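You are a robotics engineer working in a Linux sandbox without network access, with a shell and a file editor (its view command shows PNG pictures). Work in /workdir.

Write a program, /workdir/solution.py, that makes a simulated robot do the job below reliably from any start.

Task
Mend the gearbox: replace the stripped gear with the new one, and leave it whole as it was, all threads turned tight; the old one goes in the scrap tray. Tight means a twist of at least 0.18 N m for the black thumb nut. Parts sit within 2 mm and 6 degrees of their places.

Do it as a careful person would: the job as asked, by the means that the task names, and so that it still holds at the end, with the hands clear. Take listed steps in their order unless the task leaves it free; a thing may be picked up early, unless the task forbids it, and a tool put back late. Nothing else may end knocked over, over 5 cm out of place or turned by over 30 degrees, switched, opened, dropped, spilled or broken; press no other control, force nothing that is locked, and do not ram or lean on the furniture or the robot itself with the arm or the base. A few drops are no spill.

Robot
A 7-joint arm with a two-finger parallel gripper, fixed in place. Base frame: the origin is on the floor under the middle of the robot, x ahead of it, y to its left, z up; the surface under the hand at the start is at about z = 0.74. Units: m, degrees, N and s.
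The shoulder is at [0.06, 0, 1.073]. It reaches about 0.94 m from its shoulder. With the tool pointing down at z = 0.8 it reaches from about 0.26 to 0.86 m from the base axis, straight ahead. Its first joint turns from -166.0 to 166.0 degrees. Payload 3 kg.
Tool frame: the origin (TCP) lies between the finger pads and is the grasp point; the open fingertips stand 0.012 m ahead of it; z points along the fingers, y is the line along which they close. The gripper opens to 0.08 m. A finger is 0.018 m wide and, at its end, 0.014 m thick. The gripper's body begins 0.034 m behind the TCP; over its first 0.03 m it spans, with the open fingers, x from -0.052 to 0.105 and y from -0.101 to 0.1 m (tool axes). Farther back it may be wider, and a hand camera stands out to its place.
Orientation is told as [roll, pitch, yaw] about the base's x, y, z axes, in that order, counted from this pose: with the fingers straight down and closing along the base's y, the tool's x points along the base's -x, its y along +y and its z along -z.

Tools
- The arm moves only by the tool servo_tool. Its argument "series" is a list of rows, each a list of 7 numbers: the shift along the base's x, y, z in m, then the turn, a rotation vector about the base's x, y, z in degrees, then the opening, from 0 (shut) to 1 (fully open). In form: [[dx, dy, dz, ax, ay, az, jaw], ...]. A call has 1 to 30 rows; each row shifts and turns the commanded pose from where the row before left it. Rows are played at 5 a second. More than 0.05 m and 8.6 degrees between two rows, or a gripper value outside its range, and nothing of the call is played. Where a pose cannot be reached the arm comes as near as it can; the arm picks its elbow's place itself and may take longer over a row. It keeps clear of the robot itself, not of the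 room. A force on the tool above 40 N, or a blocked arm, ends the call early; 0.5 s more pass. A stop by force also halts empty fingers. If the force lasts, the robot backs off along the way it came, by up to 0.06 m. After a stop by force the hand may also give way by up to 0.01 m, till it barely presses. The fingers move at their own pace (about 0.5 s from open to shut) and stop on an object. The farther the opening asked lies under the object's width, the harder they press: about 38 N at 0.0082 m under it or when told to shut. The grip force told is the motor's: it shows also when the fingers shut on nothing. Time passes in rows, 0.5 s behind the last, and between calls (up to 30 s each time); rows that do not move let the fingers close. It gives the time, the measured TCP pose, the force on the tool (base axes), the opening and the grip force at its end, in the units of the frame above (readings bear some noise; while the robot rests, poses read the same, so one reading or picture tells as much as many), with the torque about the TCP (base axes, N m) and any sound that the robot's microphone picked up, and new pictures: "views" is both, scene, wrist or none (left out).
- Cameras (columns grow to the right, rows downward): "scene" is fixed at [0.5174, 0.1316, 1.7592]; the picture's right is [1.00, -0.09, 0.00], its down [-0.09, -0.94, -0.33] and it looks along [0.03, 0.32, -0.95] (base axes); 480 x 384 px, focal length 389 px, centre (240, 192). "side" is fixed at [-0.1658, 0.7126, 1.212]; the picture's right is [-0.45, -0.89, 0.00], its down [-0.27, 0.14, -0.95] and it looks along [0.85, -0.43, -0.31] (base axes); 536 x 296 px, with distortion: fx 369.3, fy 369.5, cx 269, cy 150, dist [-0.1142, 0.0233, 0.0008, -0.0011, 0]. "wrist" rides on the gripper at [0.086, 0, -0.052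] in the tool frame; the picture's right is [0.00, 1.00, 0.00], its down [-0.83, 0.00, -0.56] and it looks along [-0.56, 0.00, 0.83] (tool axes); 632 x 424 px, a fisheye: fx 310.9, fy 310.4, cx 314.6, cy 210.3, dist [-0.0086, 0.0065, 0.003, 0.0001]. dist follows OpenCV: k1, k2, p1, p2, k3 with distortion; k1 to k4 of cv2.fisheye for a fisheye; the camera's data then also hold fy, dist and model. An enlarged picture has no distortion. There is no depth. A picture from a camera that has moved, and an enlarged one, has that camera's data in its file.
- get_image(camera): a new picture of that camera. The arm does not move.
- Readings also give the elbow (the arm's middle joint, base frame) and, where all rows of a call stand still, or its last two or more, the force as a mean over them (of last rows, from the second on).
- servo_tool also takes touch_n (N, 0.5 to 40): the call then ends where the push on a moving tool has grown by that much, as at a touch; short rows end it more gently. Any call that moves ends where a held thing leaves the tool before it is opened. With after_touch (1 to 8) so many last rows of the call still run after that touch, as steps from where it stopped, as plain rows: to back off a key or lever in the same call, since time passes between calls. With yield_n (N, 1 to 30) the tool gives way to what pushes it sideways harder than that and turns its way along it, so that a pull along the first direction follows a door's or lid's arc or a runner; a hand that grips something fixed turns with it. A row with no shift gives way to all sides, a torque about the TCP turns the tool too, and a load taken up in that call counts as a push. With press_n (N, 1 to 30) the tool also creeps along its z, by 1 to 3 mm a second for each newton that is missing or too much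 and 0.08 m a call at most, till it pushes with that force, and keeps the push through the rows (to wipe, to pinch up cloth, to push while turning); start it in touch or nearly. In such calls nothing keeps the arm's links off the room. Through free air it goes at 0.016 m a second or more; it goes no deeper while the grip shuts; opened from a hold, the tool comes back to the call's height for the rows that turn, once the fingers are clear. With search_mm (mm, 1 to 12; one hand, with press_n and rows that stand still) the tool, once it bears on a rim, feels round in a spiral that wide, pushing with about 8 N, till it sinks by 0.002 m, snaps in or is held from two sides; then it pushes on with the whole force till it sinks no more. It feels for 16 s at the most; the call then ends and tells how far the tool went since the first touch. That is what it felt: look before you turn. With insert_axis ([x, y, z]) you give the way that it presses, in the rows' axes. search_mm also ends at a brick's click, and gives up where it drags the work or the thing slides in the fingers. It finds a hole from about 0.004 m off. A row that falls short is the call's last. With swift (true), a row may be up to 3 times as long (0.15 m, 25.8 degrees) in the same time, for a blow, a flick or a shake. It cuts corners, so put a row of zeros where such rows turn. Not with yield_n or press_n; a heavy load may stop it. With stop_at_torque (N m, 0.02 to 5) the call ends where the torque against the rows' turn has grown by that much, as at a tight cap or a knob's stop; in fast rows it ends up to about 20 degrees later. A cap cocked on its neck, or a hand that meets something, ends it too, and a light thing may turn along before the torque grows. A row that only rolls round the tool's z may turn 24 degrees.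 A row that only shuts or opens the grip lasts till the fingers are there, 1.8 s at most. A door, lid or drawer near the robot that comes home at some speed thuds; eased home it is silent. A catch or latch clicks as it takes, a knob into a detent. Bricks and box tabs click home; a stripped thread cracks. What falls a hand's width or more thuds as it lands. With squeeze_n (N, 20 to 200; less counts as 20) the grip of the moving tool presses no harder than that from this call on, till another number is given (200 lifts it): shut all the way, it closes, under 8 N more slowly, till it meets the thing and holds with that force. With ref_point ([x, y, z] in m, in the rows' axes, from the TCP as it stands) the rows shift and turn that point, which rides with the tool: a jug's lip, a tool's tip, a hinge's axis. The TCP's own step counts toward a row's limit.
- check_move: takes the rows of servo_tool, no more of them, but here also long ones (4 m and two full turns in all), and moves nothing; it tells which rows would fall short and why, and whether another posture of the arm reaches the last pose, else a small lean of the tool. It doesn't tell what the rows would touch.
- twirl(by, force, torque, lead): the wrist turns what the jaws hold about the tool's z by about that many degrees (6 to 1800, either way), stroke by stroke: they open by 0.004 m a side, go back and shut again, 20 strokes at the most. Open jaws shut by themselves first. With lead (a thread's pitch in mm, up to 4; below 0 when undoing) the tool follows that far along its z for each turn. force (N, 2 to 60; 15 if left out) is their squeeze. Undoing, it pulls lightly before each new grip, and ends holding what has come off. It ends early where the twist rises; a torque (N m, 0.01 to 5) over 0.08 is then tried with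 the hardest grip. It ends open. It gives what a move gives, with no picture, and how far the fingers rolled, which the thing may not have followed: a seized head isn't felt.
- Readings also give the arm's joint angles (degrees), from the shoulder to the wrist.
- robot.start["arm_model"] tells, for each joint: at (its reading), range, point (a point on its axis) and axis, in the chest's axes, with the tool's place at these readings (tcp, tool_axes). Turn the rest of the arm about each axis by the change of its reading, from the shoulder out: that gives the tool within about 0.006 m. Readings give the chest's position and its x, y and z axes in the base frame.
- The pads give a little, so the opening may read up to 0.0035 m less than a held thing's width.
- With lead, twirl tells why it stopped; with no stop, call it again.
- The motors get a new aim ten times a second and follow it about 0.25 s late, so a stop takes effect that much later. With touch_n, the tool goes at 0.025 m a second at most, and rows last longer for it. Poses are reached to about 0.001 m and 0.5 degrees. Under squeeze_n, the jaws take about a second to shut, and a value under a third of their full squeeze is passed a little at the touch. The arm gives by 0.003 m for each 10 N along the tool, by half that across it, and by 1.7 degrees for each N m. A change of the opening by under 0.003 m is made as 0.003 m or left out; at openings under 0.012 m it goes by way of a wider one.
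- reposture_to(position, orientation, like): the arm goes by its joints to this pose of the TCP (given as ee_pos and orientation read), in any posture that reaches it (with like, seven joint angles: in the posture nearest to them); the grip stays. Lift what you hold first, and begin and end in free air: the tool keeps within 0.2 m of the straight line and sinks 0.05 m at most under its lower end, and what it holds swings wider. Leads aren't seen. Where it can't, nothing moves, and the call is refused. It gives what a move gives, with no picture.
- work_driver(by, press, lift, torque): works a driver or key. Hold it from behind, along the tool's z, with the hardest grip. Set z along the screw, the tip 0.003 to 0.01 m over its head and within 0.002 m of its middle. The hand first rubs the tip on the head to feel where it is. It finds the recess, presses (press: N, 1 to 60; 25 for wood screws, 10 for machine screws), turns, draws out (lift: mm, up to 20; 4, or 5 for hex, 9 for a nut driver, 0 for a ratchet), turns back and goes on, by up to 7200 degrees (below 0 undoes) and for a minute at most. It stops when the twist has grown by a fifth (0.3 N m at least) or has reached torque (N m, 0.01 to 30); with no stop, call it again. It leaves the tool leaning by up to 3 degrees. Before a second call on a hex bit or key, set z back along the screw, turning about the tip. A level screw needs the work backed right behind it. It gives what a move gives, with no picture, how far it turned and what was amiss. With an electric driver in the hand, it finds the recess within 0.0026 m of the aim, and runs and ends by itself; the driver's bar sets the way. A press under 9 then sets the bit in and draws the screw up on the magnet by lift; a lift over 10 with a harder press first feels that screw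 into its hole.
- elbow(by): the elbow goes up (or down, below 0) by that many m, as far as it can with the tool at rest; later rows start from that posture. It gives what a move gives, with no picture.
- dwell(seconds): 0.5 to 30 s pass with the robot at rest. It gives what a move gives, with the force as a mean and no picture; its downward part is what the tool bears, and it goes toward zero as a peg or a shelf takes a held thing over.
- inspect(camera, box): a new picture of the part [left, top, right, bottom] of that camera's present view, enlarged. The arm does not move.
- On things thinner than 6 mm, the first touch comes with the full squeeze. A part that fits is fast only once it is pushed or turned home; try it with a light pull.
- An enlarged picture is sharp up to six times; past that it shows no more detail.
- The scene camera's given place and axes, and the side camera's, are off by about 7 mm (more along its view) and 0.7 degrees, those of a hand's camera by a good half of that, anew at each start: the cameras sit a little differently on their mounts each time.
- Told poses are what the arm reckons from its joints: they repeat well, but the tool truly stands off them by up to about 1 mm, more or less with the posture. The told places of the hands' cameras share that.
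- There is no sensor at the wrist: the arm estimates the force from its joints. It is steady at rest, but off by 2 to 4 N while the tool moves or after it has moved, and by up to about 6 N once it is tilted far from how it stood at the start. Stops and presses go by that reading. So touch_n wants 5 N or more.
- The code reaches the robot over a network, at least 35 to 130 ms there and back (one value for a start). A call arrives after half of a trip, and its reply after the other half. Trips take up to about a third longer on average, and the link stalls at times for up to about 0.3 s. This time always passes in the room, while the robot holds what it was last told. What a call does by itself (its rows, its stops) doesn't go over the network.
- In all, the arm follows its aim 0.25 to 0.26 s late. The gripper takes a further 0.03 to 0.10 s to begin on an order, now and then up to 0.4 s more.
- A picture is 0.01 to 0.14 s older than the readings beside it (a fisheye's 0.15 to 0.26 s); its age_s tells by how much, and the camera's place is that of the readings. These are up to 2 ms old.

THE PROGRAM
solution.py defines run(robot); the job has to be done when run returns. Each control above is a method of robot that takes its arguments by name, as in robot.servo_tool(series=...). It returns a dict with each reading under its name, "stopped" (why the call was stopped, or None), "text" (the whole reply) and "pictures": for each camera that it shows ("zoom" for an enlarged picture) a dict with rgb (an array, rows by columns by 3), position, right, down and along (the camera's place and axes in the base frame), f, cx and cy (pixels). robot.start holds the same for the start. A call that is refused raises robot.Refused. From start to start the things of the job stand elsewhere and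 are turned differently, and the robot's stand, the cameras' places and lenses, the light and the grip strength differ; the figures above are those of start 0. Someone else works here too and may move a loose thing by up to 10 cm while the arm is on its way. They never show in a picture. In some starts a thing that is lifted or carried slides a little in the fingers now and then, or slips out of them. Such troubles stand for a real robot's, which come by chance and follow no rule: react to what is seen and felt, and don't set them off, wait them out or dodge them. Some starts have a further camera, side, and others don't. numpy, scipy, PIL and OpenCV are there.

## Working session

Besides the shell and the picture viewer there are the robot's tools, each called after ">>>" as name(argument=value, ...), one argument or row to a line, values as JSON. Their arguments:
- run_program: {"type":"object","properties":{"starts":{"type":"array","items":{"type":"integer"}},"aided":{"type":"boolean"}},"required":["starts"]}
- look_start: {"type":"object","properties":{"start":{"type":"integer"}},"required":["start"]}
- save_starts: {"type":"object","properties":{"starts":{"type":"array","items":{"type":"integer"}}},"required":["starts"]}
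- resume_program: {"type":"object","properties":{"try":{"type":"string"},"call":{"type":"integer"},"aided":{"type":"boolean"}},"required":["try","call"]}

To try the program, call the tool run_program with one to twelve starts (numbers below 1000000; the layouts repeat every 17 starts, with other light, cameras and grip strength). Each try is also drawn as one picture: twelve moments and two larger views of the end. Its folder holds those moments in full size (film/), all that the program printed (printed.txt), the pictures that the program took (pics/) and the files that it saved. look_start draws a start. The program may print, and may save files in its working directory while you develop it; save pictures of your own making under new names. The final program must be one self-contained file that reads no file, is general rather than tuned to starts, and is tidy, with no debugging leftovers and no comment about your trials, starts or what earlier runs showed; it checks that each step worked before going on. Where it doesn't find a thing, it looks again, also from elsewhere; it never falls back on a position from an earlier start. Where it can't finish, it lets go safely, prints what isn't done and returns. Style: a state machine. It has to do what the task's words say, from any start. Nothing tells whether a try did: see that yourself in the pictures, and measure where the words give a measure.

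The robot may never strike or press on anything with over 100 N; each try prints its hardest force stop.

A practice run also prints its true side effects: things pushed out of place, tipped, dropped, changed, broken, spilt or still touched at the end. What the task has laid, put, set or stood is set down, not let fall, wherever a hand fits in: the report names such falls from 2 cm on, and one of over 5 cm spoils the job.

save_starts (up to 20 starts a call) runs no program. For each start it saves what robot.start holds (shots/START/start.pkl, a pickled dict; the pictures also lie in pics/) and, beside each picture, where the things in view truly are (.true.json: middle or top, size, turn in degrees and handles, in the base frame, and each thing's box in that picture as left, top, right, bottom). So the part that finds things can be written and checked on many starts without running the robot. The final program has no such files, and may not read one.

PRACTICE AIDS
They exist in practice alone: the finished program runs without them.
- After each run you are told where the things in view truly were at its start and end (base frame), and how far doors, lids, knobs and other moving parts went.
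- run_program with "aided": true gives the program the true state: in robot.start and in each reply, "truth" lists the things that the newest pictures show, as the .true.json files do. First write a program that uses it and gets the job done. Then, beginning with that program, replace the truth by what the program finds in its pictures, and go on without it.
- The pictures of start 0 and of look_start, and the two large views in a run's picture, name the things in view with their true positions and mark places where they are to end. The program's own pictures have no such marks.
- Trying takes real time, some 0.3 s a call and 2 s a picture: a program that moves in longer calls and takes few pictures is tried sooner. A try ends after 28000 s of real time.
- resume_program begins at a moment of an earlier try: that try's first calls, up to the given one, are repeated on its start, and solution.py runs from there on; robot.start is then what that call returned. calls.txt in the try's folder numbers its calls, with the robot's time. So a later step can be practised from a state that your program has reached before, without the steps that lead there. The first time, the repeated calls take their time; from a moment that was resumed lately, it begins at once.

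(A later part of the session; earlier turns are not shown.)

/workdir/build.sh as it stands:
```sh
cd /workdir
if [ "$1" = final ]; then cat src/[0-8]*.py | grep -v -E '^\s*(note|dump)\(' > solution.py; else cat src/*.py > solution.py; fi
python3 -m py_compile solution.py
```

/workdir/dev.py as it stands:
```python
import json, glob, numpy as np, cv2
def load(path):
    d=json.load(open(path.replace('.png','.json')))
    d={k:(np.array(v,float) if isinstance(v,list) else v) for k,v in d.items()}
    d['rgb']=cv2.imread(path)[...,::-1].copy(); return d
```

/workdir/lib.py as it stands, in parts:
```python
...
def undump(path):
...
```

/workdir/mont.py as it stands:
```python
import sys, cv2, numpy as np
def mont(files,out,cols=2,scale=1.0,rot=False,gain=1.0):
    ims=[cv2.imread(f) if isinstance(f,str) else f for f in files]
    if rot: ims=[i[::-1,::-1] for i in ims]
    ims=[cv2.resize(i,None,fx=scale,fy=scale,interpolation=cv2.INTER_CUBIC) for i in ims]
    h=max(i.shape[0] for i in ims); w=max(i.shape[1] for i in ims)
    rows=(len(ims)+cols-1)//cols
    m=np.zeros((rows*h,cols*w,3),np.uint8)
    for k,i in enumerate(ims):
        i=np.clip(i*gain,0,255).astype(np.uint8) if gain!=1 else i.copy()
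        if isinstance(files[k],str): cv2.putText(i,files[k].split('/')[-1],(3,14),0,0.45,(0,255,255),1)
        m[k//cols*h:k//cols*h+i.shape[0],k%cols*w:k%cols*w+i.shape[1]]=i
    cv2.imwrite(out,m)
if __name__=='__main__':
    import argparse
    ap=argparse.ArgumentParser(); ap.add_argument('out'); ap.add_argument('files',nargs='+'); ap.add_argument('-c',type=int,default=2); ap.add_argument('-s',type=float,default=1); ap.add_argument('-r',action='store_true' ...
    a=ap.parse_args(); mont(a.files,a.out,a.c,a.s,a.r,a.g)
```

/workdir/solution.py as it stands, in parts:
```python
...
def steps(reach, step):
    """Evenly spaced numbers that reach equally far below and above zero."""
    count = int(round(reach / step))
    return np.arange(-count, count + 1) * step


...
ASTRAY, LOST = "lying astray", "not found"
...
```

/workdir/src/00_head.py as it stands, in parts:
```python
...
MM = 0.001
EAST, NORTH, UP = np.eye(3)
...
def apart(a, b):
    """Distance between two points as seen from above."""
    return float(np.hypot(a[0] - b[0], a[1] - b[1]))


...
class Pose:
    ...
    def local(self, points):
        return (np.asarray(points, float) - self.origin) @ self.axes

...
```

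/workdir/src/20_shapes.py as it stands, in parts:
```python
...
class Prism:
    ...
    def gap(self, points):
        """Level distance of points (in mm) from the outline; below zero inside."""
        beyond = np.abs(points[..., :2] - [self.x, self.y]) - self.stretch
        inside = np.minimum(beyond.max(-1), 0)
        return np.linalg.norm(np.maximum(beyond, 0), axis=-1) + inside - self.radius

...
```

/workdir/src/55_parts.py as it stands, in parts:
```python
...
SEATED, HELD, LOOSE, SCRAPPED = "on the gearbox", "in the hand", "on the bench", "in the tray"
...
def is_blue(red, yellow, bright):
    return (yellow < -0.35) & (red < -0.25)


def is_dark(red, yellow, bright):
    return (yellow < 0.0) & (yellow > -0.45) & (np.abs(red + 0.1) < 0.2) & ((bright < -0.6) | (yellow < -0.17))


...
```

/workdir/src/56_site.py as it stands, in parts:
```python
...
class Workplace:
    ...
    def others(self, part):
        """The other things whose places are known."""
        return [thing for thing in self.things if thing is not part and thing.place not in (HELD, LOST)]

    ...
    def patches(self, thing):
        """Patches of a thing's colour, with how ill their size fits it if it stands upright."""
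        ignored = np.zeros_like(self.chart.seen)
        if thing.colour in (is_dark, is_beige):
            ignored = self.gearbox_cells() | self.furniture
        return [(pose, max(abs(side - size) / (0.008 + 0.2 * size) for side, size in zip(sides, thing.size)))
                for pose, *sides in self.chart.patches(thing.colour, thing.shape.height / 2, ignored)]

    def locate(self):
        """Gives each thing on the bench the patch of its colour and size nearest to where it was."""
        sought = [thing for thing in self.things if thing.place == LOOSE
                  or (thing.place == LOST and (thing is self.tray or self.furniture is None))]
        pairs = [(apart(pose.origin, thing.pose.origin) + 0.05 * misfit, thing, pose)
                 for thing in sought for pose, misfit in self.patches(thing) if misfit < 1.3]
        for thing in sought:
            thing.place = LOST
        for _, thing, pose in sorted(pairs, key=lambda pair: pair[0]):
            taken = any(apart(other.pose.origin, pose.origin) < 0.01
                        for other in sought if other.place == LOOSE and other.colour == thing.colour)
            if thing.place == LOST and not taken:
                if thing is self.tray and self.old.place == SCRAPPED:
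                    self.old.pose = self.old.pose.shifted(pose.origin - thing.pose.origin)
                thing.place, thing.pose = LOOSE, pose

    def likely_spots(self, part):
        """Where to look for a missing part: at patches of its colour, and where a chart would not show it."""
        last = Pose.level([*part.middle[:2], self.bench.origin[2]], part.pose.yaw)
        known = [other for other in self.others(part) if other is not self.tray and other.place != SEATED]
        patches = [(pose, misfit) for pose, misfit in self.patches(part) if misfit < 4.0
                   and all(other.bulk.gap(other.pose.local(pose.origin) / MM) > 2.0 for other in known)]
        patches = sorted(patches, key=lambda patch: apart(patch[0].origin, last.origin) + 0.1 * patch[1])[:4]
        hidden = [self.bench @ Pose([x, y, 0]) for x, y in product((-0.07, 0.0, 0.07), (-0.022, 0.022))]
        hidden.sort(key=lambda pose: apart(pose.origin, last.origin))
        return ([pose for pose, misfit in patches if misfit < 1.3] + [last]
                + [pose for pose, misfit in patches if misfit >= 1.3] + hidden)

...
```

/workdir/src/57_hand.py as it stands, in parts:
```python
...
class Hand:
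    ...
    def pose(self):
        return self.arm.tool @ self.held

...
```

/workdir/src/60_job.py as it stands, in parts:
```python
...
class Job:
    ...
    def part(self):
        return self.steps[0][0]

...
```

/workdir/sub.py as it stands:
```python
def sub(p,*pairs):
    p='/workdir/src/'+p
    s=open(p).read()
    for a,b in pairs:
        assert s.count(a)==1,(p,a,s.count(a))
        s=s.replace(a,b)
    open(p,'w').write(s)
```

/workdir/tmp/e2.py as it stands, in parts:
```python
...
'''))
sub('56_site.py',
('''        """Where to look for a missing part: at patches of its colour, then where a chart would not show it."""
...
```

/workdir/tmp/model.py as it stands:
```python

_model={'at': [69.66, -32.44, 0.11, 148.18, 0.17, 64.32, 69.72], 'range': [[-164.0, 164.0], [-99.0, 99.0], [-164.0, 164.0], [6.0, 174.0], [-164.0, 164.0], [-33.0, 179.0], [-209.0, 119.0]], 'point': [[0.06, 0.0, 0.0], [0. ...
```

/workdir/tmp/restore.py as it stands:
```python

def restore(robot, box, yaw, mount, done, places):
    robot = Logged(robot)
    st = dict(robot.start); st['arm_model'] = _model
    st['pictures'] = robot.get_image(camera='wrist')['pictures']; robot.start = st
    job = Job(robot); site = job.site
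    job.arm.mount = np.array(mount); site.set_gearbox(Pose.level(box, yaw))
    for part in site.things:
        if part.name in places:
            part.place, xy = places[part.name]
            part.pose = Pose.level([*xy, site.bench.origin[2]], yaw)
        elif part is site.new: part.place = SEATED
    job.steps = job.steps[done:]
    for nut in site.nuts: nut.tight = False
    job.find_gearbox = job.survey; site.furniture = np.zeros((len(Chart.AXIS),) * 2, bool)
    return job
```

```bash
cd /workdir && cat src/40_bench.py; cat lib.py
```

```text
# ---------------------------------------------------------------------------------- the bench from above

BENCH_HEIGHT = 0.74
WALL_HEIGHT = 1.0
PLATE_SEAT = 0.050                      # the plate's underside over the bench


def tints_of(colours):
    """Redness, yellowness and brightness."""
    red, green, blue = np.moveaxis(np.log(np.asarray(colours, np.float32) + 8.0), -1, 0)
    return np.dstack([red - green, green - blue, green])


def red_bars(view, shoulder):
    """Level poses of what may be the gearbox's red plate in a wide picture, with their misfits."""
    cell, height = 0.003, BENCH_HEIGHT + PLATE_SEAT + 0.008
    axis = steps(0.95, cell)
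    points = (grid(NORTH, axis, EAST, axis) + [*shoulder[:2], height]).reshape(len(axis), len(axis), 3)
    pixels = view.project(points)
    seen = view.shows(pixels) & (view.camera.local(points)[..., 2] > 0.1)
    if seen.sum() < 100:
        return []
    redness = tints_of(sample(view.rgb, pixels))[..., 0]
    redness -= np.median(redness[seen])
    bars = []
    for level in (0.45, 0.65, 0.85):
        labels, count = ndimage.label(ndimage.binary_closing(seen & (redness > level)))
        for k in np.flatnonzero(np.bincount(labels.ravel(), minlength=count + 1)[1:] > 150):
            spots = points[labels == k + 1][:, :2]
            middle, sides, angle = cv2.minAreaRect(spots.astype(np.float32))
            misfit = abs(max(sides) - 0.135) / 0.035 + abs(min(sides) - 0.036) / 0.02
            if misfit < 1.8:
                yaw = angle + (0.0 if sides[0] > sides[1] else 90.0)
                bars.append((misfit, Pose.level([*middle, height - 0.008], yaw)))
    return bars


class Chart:
    """The bench round the gearbox from above: redness, yellowness and brightness against bare wood."""

    CELL = 0.002
    AXIS = steps(0.44, CELL)

    def __init__(self, frame):
        self.frame = frame
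        size = len(self.AXIS)
        self.points = frame(grid(NORTH, self.AXIS, EAST, self.AXIS)).reshape(size, size, 3)
        self.tints = np.zeros((size, size, 3), np.float32)
        self.seen = np.zeros((size, size), bool)
        self.eyes = self.points + 9.0 * UP
        self.wood = np.zeros(3)

    def add(self, view):
        """Enters a wrist picture."""
        pixels, rays = view.project(self.points), view.camera.local(self.points)
        shown = view.shows(pixels) & (unit(rays)[..., 2] > 0.45) & (rays[..., 1] < 0.2 * rays[..., 2])
        tints = tints_of(cv2.GaussianBlur(sample(cv2.GaussianBlur(view.rgb, (0, 0), 0.8), pixels), (0, 0), 0.7))
        x, y, _ = np.moveaxis(self.points - view.camera.origin, -1, 0)
        self.wood = np.median(tints[shown & (np.hypot(x, y) < 0.35)], 0)
        tints -= self.wood
        terms = np.dstack([np.ones_like(x), x, y, x * x, x * y, y * y])
        for slack in (1.0, 0.7, 0.6):
            bare = shown & np.all(np.abs(tints) < slack * np.array([0.08, 0.1, 0.4]), -1)
            tints -= terms @ np.linalg.lstsq(terms[bare][::5], tints[bare][::5], rcond=None)[0]
        nearer = shown & (np.linalg.norm(rays, axis=-1) < np.linalg.norm(self.points - self.eyes, axis=-1))
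        self.tints[nearer], self.eyes[nearer] = tints[nearer], view.camera.origin
        self.seen |= nearer

    def mask(self, view, colour):
        """Where another picture of the same camera shows a colour."""
        tints = tints_of(cv2.GaussianBlur(view.rgb, (0, 0), 2.0)) - self.wood
        return colour(*np.moveaxis(tints, -1, 0)).astype(np.float32)

    def raised(self, height):
        """For each cell, the point at this height over the bench that the camera saw in its place."""
        rays = self.eyes - self.points
        return self.points + rays * (height / rays[..., 2:])

    def covered(self, pose, body, margin):
        """The cells that a body hides."""
        hidden = np.zeros_like(self.seen)
        for height in np.linspace(body.low, body.high, 3) * MM + pose.origin[2] - self.frame.origin[2]:
            hidden |= body.gap(pose.local(self.raised(height)) / MM) < margin / MM
        return hidden

    def patches(self, colour, height, ignored):
        """Patches of a colour as (level pose on the bench, length, width), taking them to be this high."""
        mask = ndimage.binary_closing(colour(*np.moveaxis(self.tints, -1, 0)) & self.seen & ~ignored)
        labels, count = ndimage.label(ndimage.binary_opening(ndimage.binary_fill_holes(mask), iterations=2))
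        raised, found = self.raised(height), []
        for k in range(1, count + 1):
            middle, sides, angle = cv2.minAreaRect(raised[labels == k][:, :2].astype(np.float32))
            yaw = angle + (0.0 if sides[0] > sides[1] else 90.0)
            found.append((Pose.level([*middle, self.frame.origin[2]], yaw), max(sides), min(sides)))
        return found

    def clutter(self, known):
        """Heights for all that is neither bare bench nor among the known cells.

        Small things count as low. Wide and pale things shut off all behind them: near the gearbox
        that is its leaflet, which leans back; far to either side it is a wall.
        """
        red, yellow, bright = np.moveaxis(ndimage.median_filter(self.tints, (3, 3, 1)), -1, 0)
        pale = ndimage.binary_opening((yellow < -0.1) & (bright > -0.6) & ~known, iterations=2)
        odd = (np.abs(red) > 0.1) | (np.abs(yellow) > 0.13) | (bright < -0.7)
        odd = ndimage.binary_opening(odd & ~known, np.ones((2, 2))) | pale
        labels, _ = ndimage.label(ndimage.binary_closing(odd, iterations=2))
        wide = np.flatnonzero(np.bincount(labels[pale], minlength=1) * self.CELL ** 2 > 0.004)
        tall = self.shadow(np.isin(labels, wide[wide > 0]) & pale)
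        slopes = np.minimum(0.005 + 2.0 * self.CELL * ndimage.distance_transform_edt(tall), 0.28)
        heights = np.where(np.abs(self.AXIS) > 0.34, WALL_HEIGHT, slopes) * tall
        return np.maximum(heights, 0.045 * (odd & ~tall)).astype(np.float32)

    def shadow(self, cells):
        """These cells and all that lie behind them, as seen from the middle."""
        middle = len(self.AXIS) // 2
        nearer = [np.round(middle + scale * self.AXIS / self.CELL).astype(int) for scale in np.linspace(0.2, 1.0, 100)]
        return np.any([cells[np.ix_(index, index)] for index in nearer], 0)


class Terrain:
    """How high things stand on the bench, for keeping the hand clear of them."""

    MARGINS = (0.002, 0.008, 0.016)

    def __init__(self, chart, clutter, bodies):
        self.frame = chart.frame
        self.heights = clutter.copy()
        for pose, body in bodies:
            top = pose.origin[2] + body.high * MM - self.frame.origin[2]
            inside = body.gap(pose.local(chart.points) / MM) < 0
            self.heights[inside] = np.maximum(self.heights[inside], top)
        self.room = ndimage.distance_transform_edt(chart.seen & (self.heights == 0)) * Chart.CELL
        self.widened = [cv2.dilate(self.heights, cv2.getStructuringElement(
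            cv2.MORPH_ELLIPSE, (2 * round(margin / Chart.CELL) + 1,) * 2)) for margin in self.MARGINS]

    def cells(self, points):
        local = self.frame.local(points)
        index = np.clip(np.round((local[..., :2] - Chart.AXIS[0]) / Chart.CELL), 0, len(Chart.AXIS) - 1).astype(int)
        return (index[..., 1], index[..., 0]), local[..., 2]

    def crowding(self, points):
        """A cost that grows as points come near things, and steeply as they run into them or the bench."""
        cells, height = self.cells(points)
        depths = [np.max((tops[cells] + margin - height) * (tops[cells] > 0))
                  for tops, margin in zip(self.widened, self.MARGINS)]
        depths[0] = max(depths[0], 1.0 * MM - height.min())
        return float(np.clip(depths, 0, [1.0, 0.01, 0.01]) @ [4000.0, 600.0, 150.0])

    def tops_near(self, points):
        return self.widened[-1][self.cells(points)[0]]

    def lift_needed(self, points, least):
        """How much higher points have to be to pass over things, and at `least` so high over the bench."""
        tops = self.tops_near(points)
        floor = np.maximum(np.where(tops < WALL_HEIGHT, tops, 0.0) + 0.008, least)
        return float(np.max(floor + self.frame.origin[2] - points[:, 2]))

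    def near_wall(self, points):
        return self.tops_near(points).max() >= WALL_HEIGHT

    def room_at(self, points):
        return self.room[self.cells(points)[0]]

import glob as _g
for _f in sorted(_g.glob('/workdir/src/*.py')): exec(compile(open(_f).read(),_f,'exec'))
from dev import load
def overlay(view,shape,pose,screens=(),teeth=True,img=None,col=(0,255,0),camera=None,k=1):
    im=cv2.resize(view.rgb[...,::-1],None,fx=k,fy=k,interpolation=cv2.INTER_CUBIC) if img is None else img
    s=pose(shape.outline(pose,(camera or view.camera).origin,screens))
    for p in view.project(s.mean(1),camera):
        p=(p+.5)*k-.5
        if np.all(np.abs(p)<5000): cv2.circle(im,(int(p[0]*16),int(p[1]*16)),12,col,-1,cv2.LINE_AA,4)
    return im
import pickle
def undump(path):
    d=pickle.load(open(path,'rb'))
    def un(x):
        if isinstance(x,tuple) and x and isinstance(x[0],str):
            if x[0]=='Pose': return Pose(x[1],x[2])
            if x[0]=='Prism': return Prism(*x[1:])
            if x[0]=='Fit': return Fit(un(x[1]),x[2])
            if x[0]=='View':
                v=View.__new__(View); v.lens=x[1]; v.rgb=cv2.imdecode(x[2],1); v.camera=v.told=un(x[3]); v.smoothed={}; return v
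            if x[0]=='Chart':
                c=Chart(un(x[1])); c.tints=x[2].astype(np.float32); c.seen=x[3]; return c
        if isinstance(x,list): return [un(y) for y in x]
        return x
    return {k:un(v) for k,v in d.items()}
SHAPES={'left thumb nut':NUT,'right thumb nut':NUT,'top plate':PLATE,'double gear':DOUBLE,'spacer':SPACER,'stripped gear':GEAR,'new gear':GEAR,'scrap tray':TRAY}
def show(paths,out='/workdir/tmp/m.png',cols=3,size=420,gain=1.5,over=True):
    from mont import mont
    ims=[]
    for p in paths:
        d=undump(p); v=d['view']; k=size/v.rgb.shape[0]
        im=np.clip(cv2.resize(v.rgb[...,::-1],None,fx=k,fy=k,interpolation=cv2.INTER_AREA)*gain,0,255).astype(np.uint8)
        if over: im=overlay(v,SHAPES[d['shape']],d['fit'].pose,d['screens'],img=im,k=k)
        im=im[::-1,::-1].copy()
        cv2.putText(im,'%s %.2f'%('/'.join(p.split('/')[-2:]).replace('.pkl',''),d['fit'].quality),(3,14),0,0.42,(0,255,255),1)
        ims.append(im)
    mont(ims,out,cols)
```

```bash
cd /workdir && cat > tmp/t40.py <<'EOF'
from lib import *
from mont import mont
ims=[]
for n in (7,15):
    d=undump('runs/048_start1003/d%03d_chart.pkl'%n); c=d['chart']
    print([(a,b) for a,b,_ in d['things']])
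    p=c.frame.local([0.677,0.314,0.74]); i,j=[int(round((v+0.44)/0.002)) for v in p[:2]]
    t=c.tints[j-8:j+14,i-8:i+10]
    if n==7:
        for k in range(2): print(np.round(t[::1,::1,k][4:20:1,3:16],1))
    rgb=np.exp(np.dstack([c.tints[...,2]-c.tints[...,1],c.tints[...,2],c.tints[...,2]+c.tints[...,0]]))*120
    im=np.clip(rgb,0,255).astype(np.uint8)[j-50:j+50,i-50:i+50]
    m=is_blue(*np.moveaxis(c.tints,-1,0))[j-50:j+50,i-50:i+50]
    print('blue cells',m.sum())
    ims+=[cv2.resize(im,None,fx=4,fy=4,interpolation=0)[::-1].copy()]
import glob
f=sorted(glob.glob('runs/048_start1003/pics/*wrist.png')); print(f[:8])
mont(ims,'tmp/m.png',2)
EOF
PYTHONPATH=. python3 tmp/t40.py
```

```text
Traceback (most recent call last):
  File "/workdir/tmp/t40.py", line 1, in <module>
    from lib import *
  File "/workdir/lib.py", line 2, in <module>
    for _f in sorted(_g.glob('/workdir/src/*.py')): exec(compile(open(_f).read(),_f,'exec'))
                                                    ~~~~^^^^^^^^^^^^^^^^^^^^^^^^^^^^^^^^^^^^
  File "/workdir/src/00_head.py", line 10, in <module>
    import cv2
ModuleNotFoundError: No module named 'cv2'
```

View /workdir/tmp/m.png

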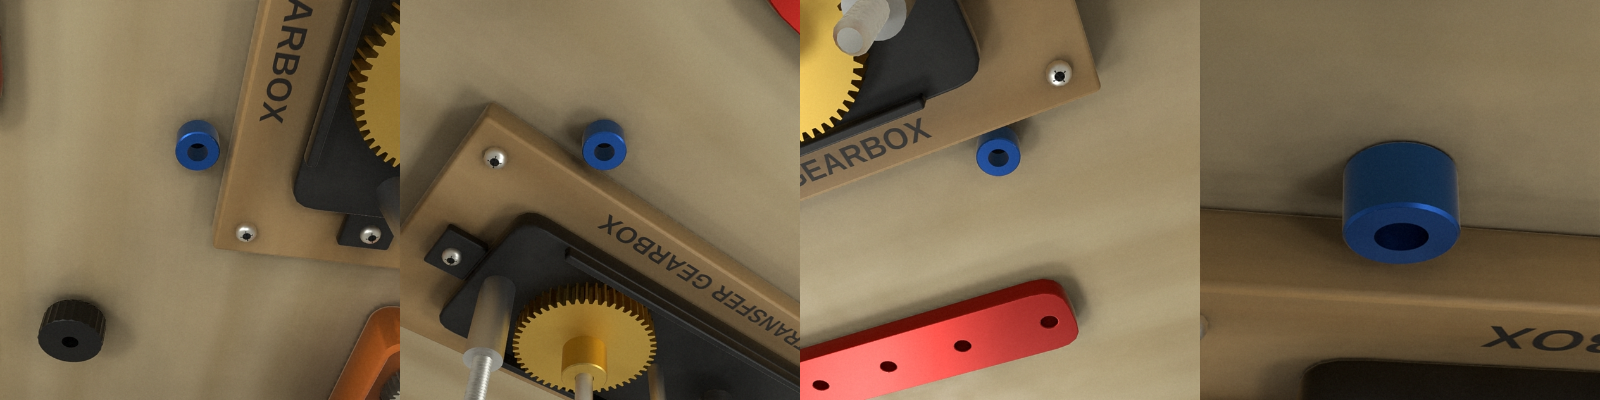

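```bash
cd /workdir && PYTHONPATH=.:$PYTHONPATH python3 tmp/t40.py
```

```text
[('left thumb nut', 'on the bench'), ('right thumb nut', 'on the bench'), ('top plate', 'on the bench'), ('double gear', 'on the bench'), ('spacer', 'not found'), ('stripped gear', 'on the gearbox'), ('new gear', 'on the bench'), ('scrap tray', 'on the bench')]
[[ 0.   0.   0.   0.  -0.  -0.  -0.  -0.1 -0.1 -0.1 -0.1 -0.1 -0.1]
 [ 0.   0.   0.  -0.  -0.  -0.1 -0.1 -0.2 -0.3 -0.2 -0.1 -0.1 -0.1]
 [-0.   0.  -0.  -0.  -0.1 -0.2 -0.4 -0.5 -0.5 -0.4 -0.2 -0.1 -0.1]
 [ 0.  -0.  -0.  -0.1 -0.3 -0.5 -0.6 -0.7 -0.7 -0.6 -0.4 -0.2 -0.1]
 [ 0.  -0.  -0.1 -0.2 -0.5 -0.7 -0.8 -0.8 -0.7 -0.6 -0.4 -0.1 -0.1]
 [ 0.  -0.  -0.1 -0.3 -0.5 -0.8 -0.8 -0.8 -0.6 -0.4 -0.2 -0.1 -0. ]
 [ 0.  -0.  -0.1 -0.2 -0.4 -0.7 -0.7 -0.6 -0.4 -0.2 -0.1 -0.  -0. ]
 [ 0.  -0.  -0.  -0.1 -0.2 -0.4 -0.4 -0.3 -0.2 -0.1 -0.  -0.  -0. ]
 [ 0.  -0.  -0.  -0.  -0.1 -0.1 -0.2 -0.1 -0.1 -0.  -0.  -0.  -0. ]
 [-0.   0.  -0.  -0.  -0.  -0.  -0.  -0.  -0.  -0.  -0.  -0.  -0. ]
 [ 0.   0.  -0.  -0.  -0.  -0.  -0.   0.   0.   0.  -0.  -0.  -0. ]
 [-0.  -0.  -0.   0.  -0.  -0.  -0.  -0.  -0.   0.   0.   0.  -0. ]
 [-0.   0.   0.   0.   0.  -0.  -0.  -0.  -0.  -0.  -0.  -0.  -0. ]
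 [-0.   0.  -0.  -0.   0.  -0.  -0.  -0.   0.   0.  -0.  -0.  -0. ]
 [-0.   0.   0.  -0.  -0.  -0.  -0.  -0.  -0.  -0.  -0.  -0.  -0. ]
 [-0.  -0.   0.   0.  -0.  -0.  -0.  -0.  -0.  -0.  -0.  -0.  -0. ]]
[[ 0.   0.  -0.   0.  -0.  -0.  -0.1 -0.1 -0.2 -0.2 -0.2 -0.2 -0.2]
 [ 0.   0.  -0.  -0.  -0.1 -0.2 -0.3 -0.4 -0.4 -0.4 -0.3 -0.2 -0.2]
 [ 0.   0.  -0.  -0.1 -0.3 -0.5 -0.6 -0.7 -0.7 -0.6 -0.4 -0.3 -0.2]
 [ 0.  -0.  -0.1 -0.3 -0.5 -0.7 -0.8 -0.8 -0.8 -0.7 -0.6 -0.3 -0.2]
 [-0.  -0.  -0.2 -0.4 -0.7 -0.8 -0.8 -0.8 -0.8 -0.8 -0.6 -0.3 -0.2]
 [-0.  -0.1 -0.2 -0.4 -0.7 -0.8 -0.8 -0.8 -0.8 -0.6 -0.5 -0.2 -0.1]
 [ 0.  -0.  -0.1 -0.3 -0.6 -0.8 -0.8 -0.7 -0.6 -0.5 -0.3 -0.1 -0. ]
 [ 0.   0.  -0.  -0.2 -0.4 -0.6 -0.6 -0.5 -0.4 -0.2 -0.1 -0.  -0. ]
 [ 0.   0.  -0.  -0.1 -0.2 -0.3 -0.3 -0.2 -0.1 -0.   0.   0.  -0. ]
 [ 0.   0.  -0.  -0.  -0.1 -0.1 -0.1 -0.1 -0.   0.   0.   0.   0. ]
 [ 0.   0.  -0.  -0.  -0.  -0.  -0.  -0.  -0.   0.   0.  -0.  -0. ]
 [ 0.   0.  -0.  -0.  -0.  -0.  -0.  -0.  -0.   0.  -0.   0.  -0. ]
 [ 0.   0.  -0.  -0.  -0.  -0.  -0.  -0.   0.   0.   0.   0.  -0. ]
 [-0.  -0.  -0.  -0.  -0.  -0.  -0.  -0.  -0.  -0.  -0.  -0.  -0. ]
 [-0.  -0.  -0.  -0.  -0.  -0.  -0.  -0.  -0.  -0.  -0.  -0.  -0. ]
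 [-0.  -0.  -0.  -0.  -0.  -0.  -0.  -0.   0.  -0.  -0.  -0.  -0. ]]
blue cells 34
[('left thumb nut', 'on the bench'), ('right thumb nut', 'on the bench'), ('top plate', 'on the bench'), ('double gear', 'on the bench'), ('spacer', 'not found'), ('stripped gear', 'on the gearbox'), ('new gear', 'on the bench'), ('scrap tray', 'on the bench')]
blue cells 34
['runs/048_start1003/pics/000_wrist.png', 'runs/048_start1003/pics/028_wrist.png', 'runs/048_start1003/pics/030_wrist.png', 'runs/048_start1003/pics/156_wrist.png', 'runs/048_start1003/pics/159_wrist.png', 'runs/048_start1003/pics/216_wrist.png', 'runs/048_start1003/pics/218_wrist.png', 'runs/048_start1003/pics/274_wrist.png']
```

```bash
cd /workdir && cat > tmp/t41.py <<'EOF'
from lib import *
d=undump('runs/048_start1003/d007_chart.pkl'); c=d['chart']
for a,b,p in d['things']: print(a,b,p.origin)
c.eyes=c.points+9*UP
print([(p.origin,s) for p,*s in c.patches(is_blue,0.0045,np.zeros_like(c.seen))])
p=c.frame.local([0.677,0.314,0.74]); i,j=[int(round((v+0.44)/0.002)) for v in p[:2]]
t=np.moveaxis(c.tints,-1,0)
m=is_blue(*t)*2+is_dark(*t)*1
for row in m[j-18:j+6,i-8:i+20]: print(''.join('.dBX'[v] for v in row))
EOF
PYTHONPATH=.:$PYTHONPATH python3 tmp/t41.py; python3 mont.py tmp/m.png runs/048_start1003/pics/156_wrist.png runs/048_start1003/pics/159_wrist.png -r -g 1.2
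```

```text
left thumb nut on the bench [0.4552 0.5059 0.7397]
right thumb nut on the bench [0.683  0.301  0.7397]
top plate on the bench [0.5612 0.3599 0.7397]
double gear on the bench [0.436  0.4262 0.7397]
spacer not found [0.6501 0.4048 0.8143]
stripped gear on the gearbox [0.6597 0.4577 0.7597]
new gear on the bench [0.7624 0.5008 0.7397]
scrap tray on the bench [0.8228 0.3972 0.7397]
[(array([0.6798, 0.311 , 0.7397]), [0.012727916240692139, 0.008485257625579834])]
............................
............................
............................
............................
............................
............................
............................
................dddddd......
..............dddddddddd....
.............dddddddddddd...
............ddddddddddddd...
...........ddddddddddddddd..
...........ddddddddddddddd..
..........dddddddddddddddd..
.........dddddddddddddddddd.
........dddXdddddddddddddd..
.......d.BBBBddddddddddddd..
......dBBBBBBBdddddddddddd..
.....ddBBBBBBBddddddddddd...
.....dXBBBBBB.ddddddddd.....
......dBBBBB.dddddddd.......
......ddBBBddddd............
.......dddd.................
............................
```

View /workdir/tmp/m.png

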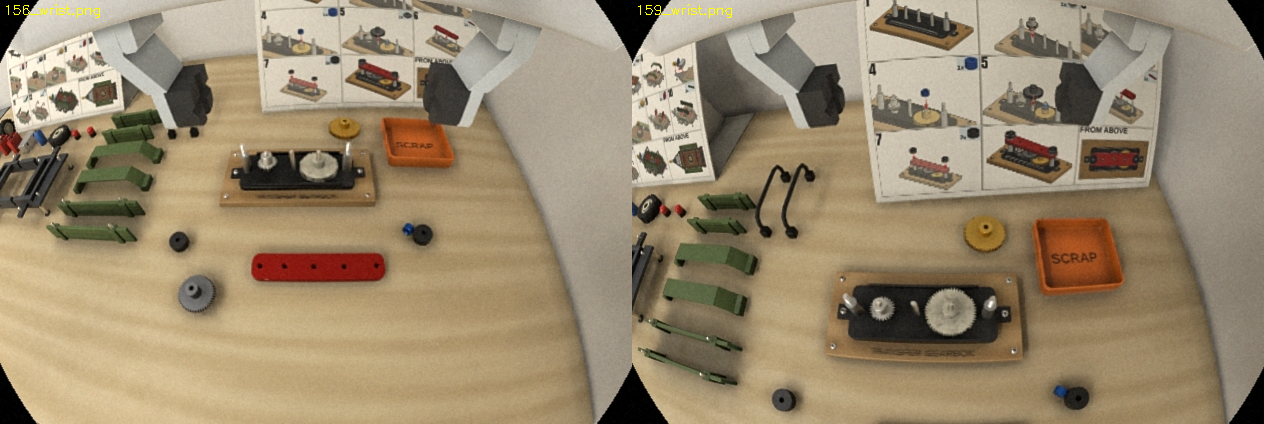

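```bash
cd /workdir && python3 - <<'EOF'
from sub import sub
sub('56_site.py',
("""                thing.place, thing.pose = LOOSE, pose
""","""                unmoved = thing.is_round and apart(pose.origin, thing.pose.origin) < 0.008
                thing.place, thing.pose = LOOSE, thing.pose if unmoved else pose
"""),
("""        known = [other for other in self.others(part) if other is not self.tray and other.place != SEATED]
        patches = [(pose, misfit) for pose, misfit in self.patches(part) if misfit < 4.0
                   and all(other.bulk.gap(other.pose.local(pose.origin) / MM) > 2.0 for other in known)]
""","""        alike = [other for other in self.others(part) if other.colour == part.colour and other.place != SEATED]
        patches = [(pose, misfit) for pose, misfit in self.patches(part) if misfit < 4.0
                   and all(other.bulk.gap(other.pose.local(pose.origin) / MM) > 2.0 for other in alike)]
"""))
EOF
grep -n "calib" runs/048_start1003/log.txt | tail -n 1 | cut -c1-200; sed -n '176,193p' runs/048_start1003/log.txt | cut -c1-170; sed -n '148,160p' runs/048_start1003/calls.txt | tr '\n' ';'; grep -n "park gap" -A1 runs/048_start1003/log.txt | cut -c1-140;  grep -n -E "^[0-9]+ get_i" runs/048_start1003/log.txt | head
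```

```text
23:   # calib [0.6388 0.4786 0.7897] -44.994 [-0.0006 -0.0002 -0.0048  0.1747  0.4093  0.3493] 0.875
   # STATE park spacer
   # plan [ 0.15   -0.17   -0.0365] roll -110.0 lean 0.0 span 0.013 over 0.0 crowd 0.0 cost 16.044
   # plan [ 0.1502 -0.17   -0.0365] roll -110.021 lean 0.0 span 0.013 over 0.0 crowd 0.0 cost 0.213
117 servo {'n': 15} 298.3 [0.6504, 0.4045, 0.8278] [0.0, 0.1, 134.4] F [-1.3, 1.7, -0.5] Mz 0.11 w 0.0 23.8 j 22 15 -91 e1.23 stopped in row 4: the held thing left the to
   # SETBACK the arm was stopped in row 4: the held thing left the tool
   # STATE recover spacer
118 servo {'n': 3} 299.5 [0.6503, 0.4046, 0.8278] [-0.1, 0.1, 134.5] F [-1.04, 0.85, -0.69] Mz 0.01 w 0.0 24.2 j 22 15 -92 e1.23 
   # DROP
119 servo {'n': 1} 300.5 [0.6504, 0.4046, 0.8279] [-0.1, 0.1, 134.5] F [-1.0, 0.86, -0.7] Mz -0.02 w 0.03 0.0 j 22 15 -92 e1.23 
120 servo {'n': 3} 301.6 [0.6499, 0.404, 0.8577] [-0.1, 0.1, 134.6] F [-1.6, 2.4, -3.2] Mz 0.01 w 0.03 0.0 j 21 15 -92 e1.24 
   # STATE resume spacer
   # STATE choose spacer
   # STATE search spacer
121 servo {'n': 1} 302.4 [0.6501, 0.4038, 0.88] [-0.1, 0.1, 134.5] F [-0.9, 2.0, -2.0] Mz -0.13 w 0.03 0.1 j 21 16 -92 e1.25 
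122 servo {'n': 16} 306.7 [0.5186, 0.3162, 1.0194] [-0.1, -0.1, 45.1] F [-0.14, 2.67, -1.4] Mz -0.05 w 0.08 0.0 j 25 8 -9 e1.38 
123 get_image {'camera': 'wrist'}
124 servo {'n': 14} 310.8 [0.6602, 0.4571, 1.0196] [-0.1, -0.1, 45.1] F [-1.31, 0.7, 0.73] Mz -0.11 w 0.08 0.1 j 31 8 -5 e1.25 
125 get_image {'camera': 'wrist'}
148 454.9 s servo_tool;149 454.9 s inspect;150 487.1 s servo_tool;151 487.2 s inspect;152 492.7 s servo_tool;153 492.8 s inspect;154 498.2 s servo_tool;155 498.3 s inspect;156 529.3 s servo_tool;157 529.4 s inspect;158 535.0 s servo_tool;159 535.1 s inspect;160 540.5 s servo_tool;71:   # park gap 0.9
72-   # DROP
--
115:   # park gap -0.03
116-   # DROP
--
137:   # park gap 0.162
138-   # DROP
--
159:   # park gap 0.0
160-   # DROP
2:1 get_image {'camera': 'scene'}
28:22 get_image {'camera': 'wrist'}
30:24 get_image {'camera': 'wrist'}
191:123 get_image {'camera': 'wrist'}
193:125 get_image {'camera': 'wrist'}
262:174 get_image {'camera': 'wrist'}
264:176 get_image {'camera': 'wrist'}
333:225 get_image {'camera': 'wrist'}
335:227 get_image {'camera': 'wrist'}
```

```bash
cd /workdir && sed -i 's/    for nut in site.nuts: nut.tight = False/    job.round_due = True/' tmp/restore.py && cat > tmp/exp11.py <<'EOF'

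def run(robot):
    job = restore(robot, [0.6388, 0.4786, 0.7897], -44.994, [-0.0006, -0.0002, -0.0048, 0.1747, 0.4093, 0.3493], 4, {
        'spacer': (LOST, (0.650, 0.405)), 'double gear': (LOOSE, (0.434, 0.430)), 'top plate': (LOOSE, (0.560, 0.360)),
        'left thumb nut': (LOOSE, (0.455, 0.507)), 'right thumb nut': (LOOSE, (0.682, 0.295)),
        'new gear': (LOOSE, (0.765, 0.503)), 'scrap tray': (LOOSE, (0.819, 0.398))})
    job.steps = job.steps[:1]; job.round_due = False
    job.run()
EOF
sh build.sh && cat tmp/model.py tmp/restore.py tmp/exp11.py >> solution.py && python3 -m py_compile solution.py && echo ok
```

```text
ok
```

>>> resume_program(
  try="048_start1003",
  call=120,
  aided=true,
)

```text
start 1003: the program ran to its end; ended at 576 s after 83 calls; force stops 0; side effects: none; picture: runs/049_start1003/film.png
truly, at the start (base frame, m): new gear middle [0.765, 0.503, 0.75], turned -29.0 degrees; double gear middle [0.635, 0.483, 0.774], turned -45.0 degrees; input pinion middle [0.611, 0.507, 0.774], turned -45.0 degrees; gearbox top plate middle [0.638, 0.479, 0.794], turned -45.0 degrees; black thumb nut middle [0.59, 0.527, 0.805], turned -45.0 degrees; black thumb nut middle [0.686, 0.431, 0.805], turned -45.0 degrees; stripped gear middle [0.659, 0.458, 0.77], turned -45.0 degrees; scrap tray top [0.818, 0.398, 0.744], turned -45.0 degrees
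truly, at the end (base frame, m): 
Setback in pick_up: the arm was stopped in row 4: the held thing left the tool
The gearbox is mended: the new gear is in, and the stripped one is in the tray.
The left thumb nut is tight: it bears 0.00 N m.
The right thumb nut is tight: it bears 0.00 N m.
```

```bash
cd /workdir; grep -E "#" runs/049_start1003/log.txt | grep -v "plan\|STATE choose" | cut -c1-140; ls runs/049_start1003/film
```

```text
   # STATE survey spacer
   # STATE search spacer
   # examine spacer [ 0.1455 -0.089  -0.05  ] [ 0.1431 -0.0892 -0.0428] tilt 90.478 0.881
   # found spacer lying astray
   # STATE pick_up spacer
   # PICK spacer
   # SETBACK the arm was stopped in row 4: the held thing left the tool
   # STATE recover spacer
   # DROP
   # STATE resume spacer
   # STATE search spacer
   # examine spacer [ 0.1455 -0.089  -0.05  ] [ 0.1434 -0.0884 -0.0428] tilt 87.521 0.921
   # found spacer lying astray
   # STATE pick_up spacer
   # PICK spacer
   # STATE park spacer
   # park gap -0.3
   # DROP
   # STATE search spacer
   # examine spacer [ 0.1716 -0.1878 -0.05  ] [ 0.1707 -0.189  -0.0433] tilt 89.313 0.94
   # found spacer lying astray
   # STATE pick_up spacer
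   # PICK spacer
   # STATE park spacer
   # park gap -0.64
   # DROP
   # STATE search spacer
   # examine spacer [ 0.1672 -0.1913 -0.05  ] [ 0.1664 -0.1914 -0.0456] tilt 1.135 0.963
   # found spacer on the bench
   # STATE withdraw []
00_0s.png
01_25s.png
02_49s.png
03_77s.png
04_104s.png
05_134s.png
06_188s.png
07_237s.png
08_295s.png
09_378s.png
10_468s.png
11_576s.png
```

View /workdir/runs/049_start1003/film.png

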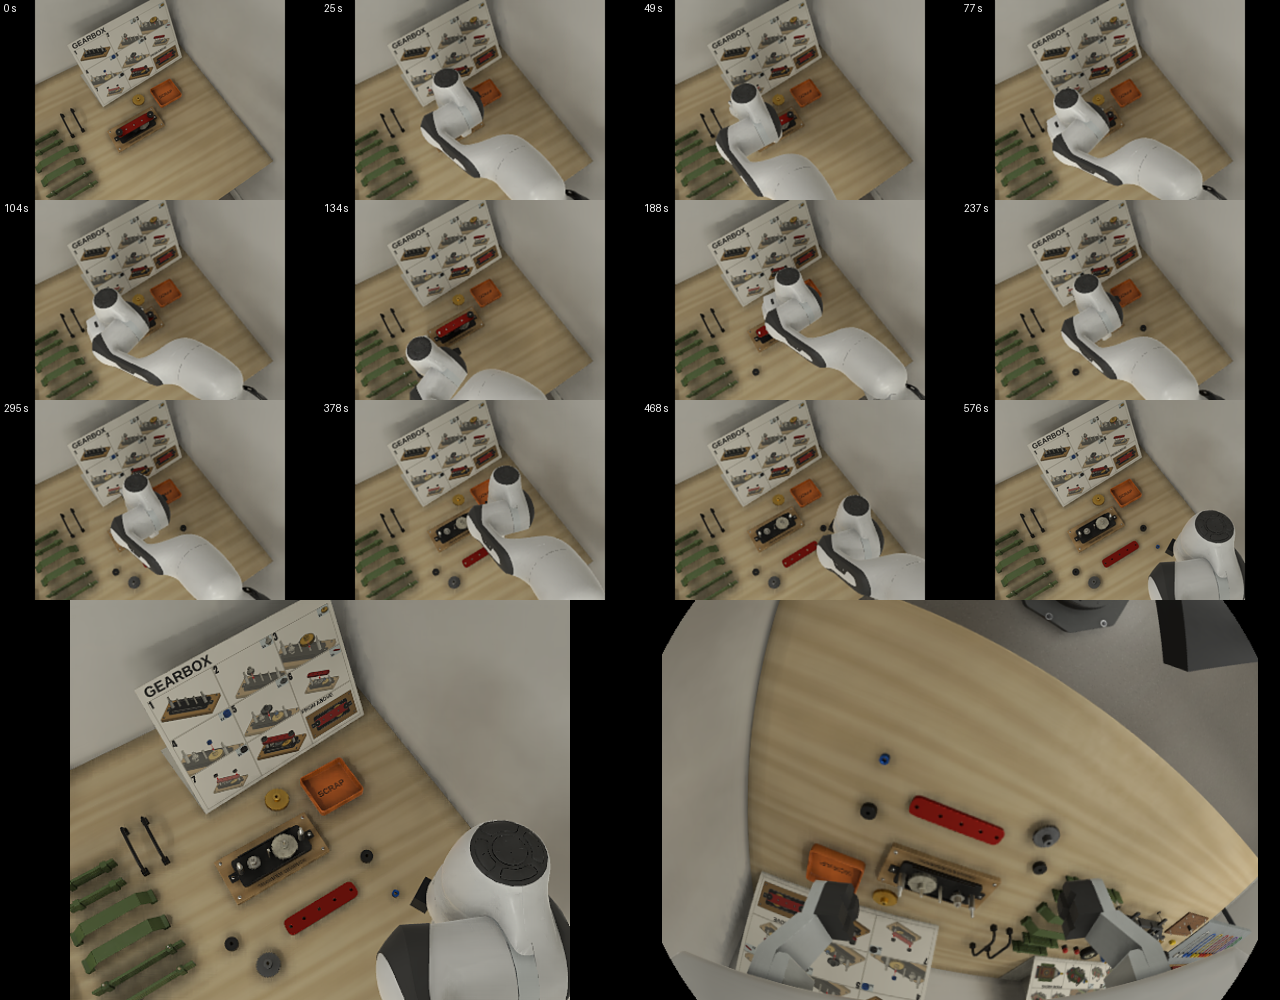

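```bash
cd /workdir && echo "cracks heard: $(grep -i -l crack runs/*/log.txt 2>/dev/null | wc -l) of $(ls runs/*/log.txt | wc -l) logs"; sh build.sh final && wc -l solution.py && awk 'length>120' solution.py; python3 tmp/unused.py; grep -n -E '^\s*(note|dump)\(|INJECT|truth|VERIFY' solution.py; cp solution.py old/final_050.py; rm -rf old/src_050; cp -r src old/src_050
```

```text
cracks heard: 0 of 125 logs
2040 solution.py
unused in is_yellow {'bright'}
unused in is_orange {'bright'}
unused in is_red {'bright'}
unused in is_blue {'bright'}
```

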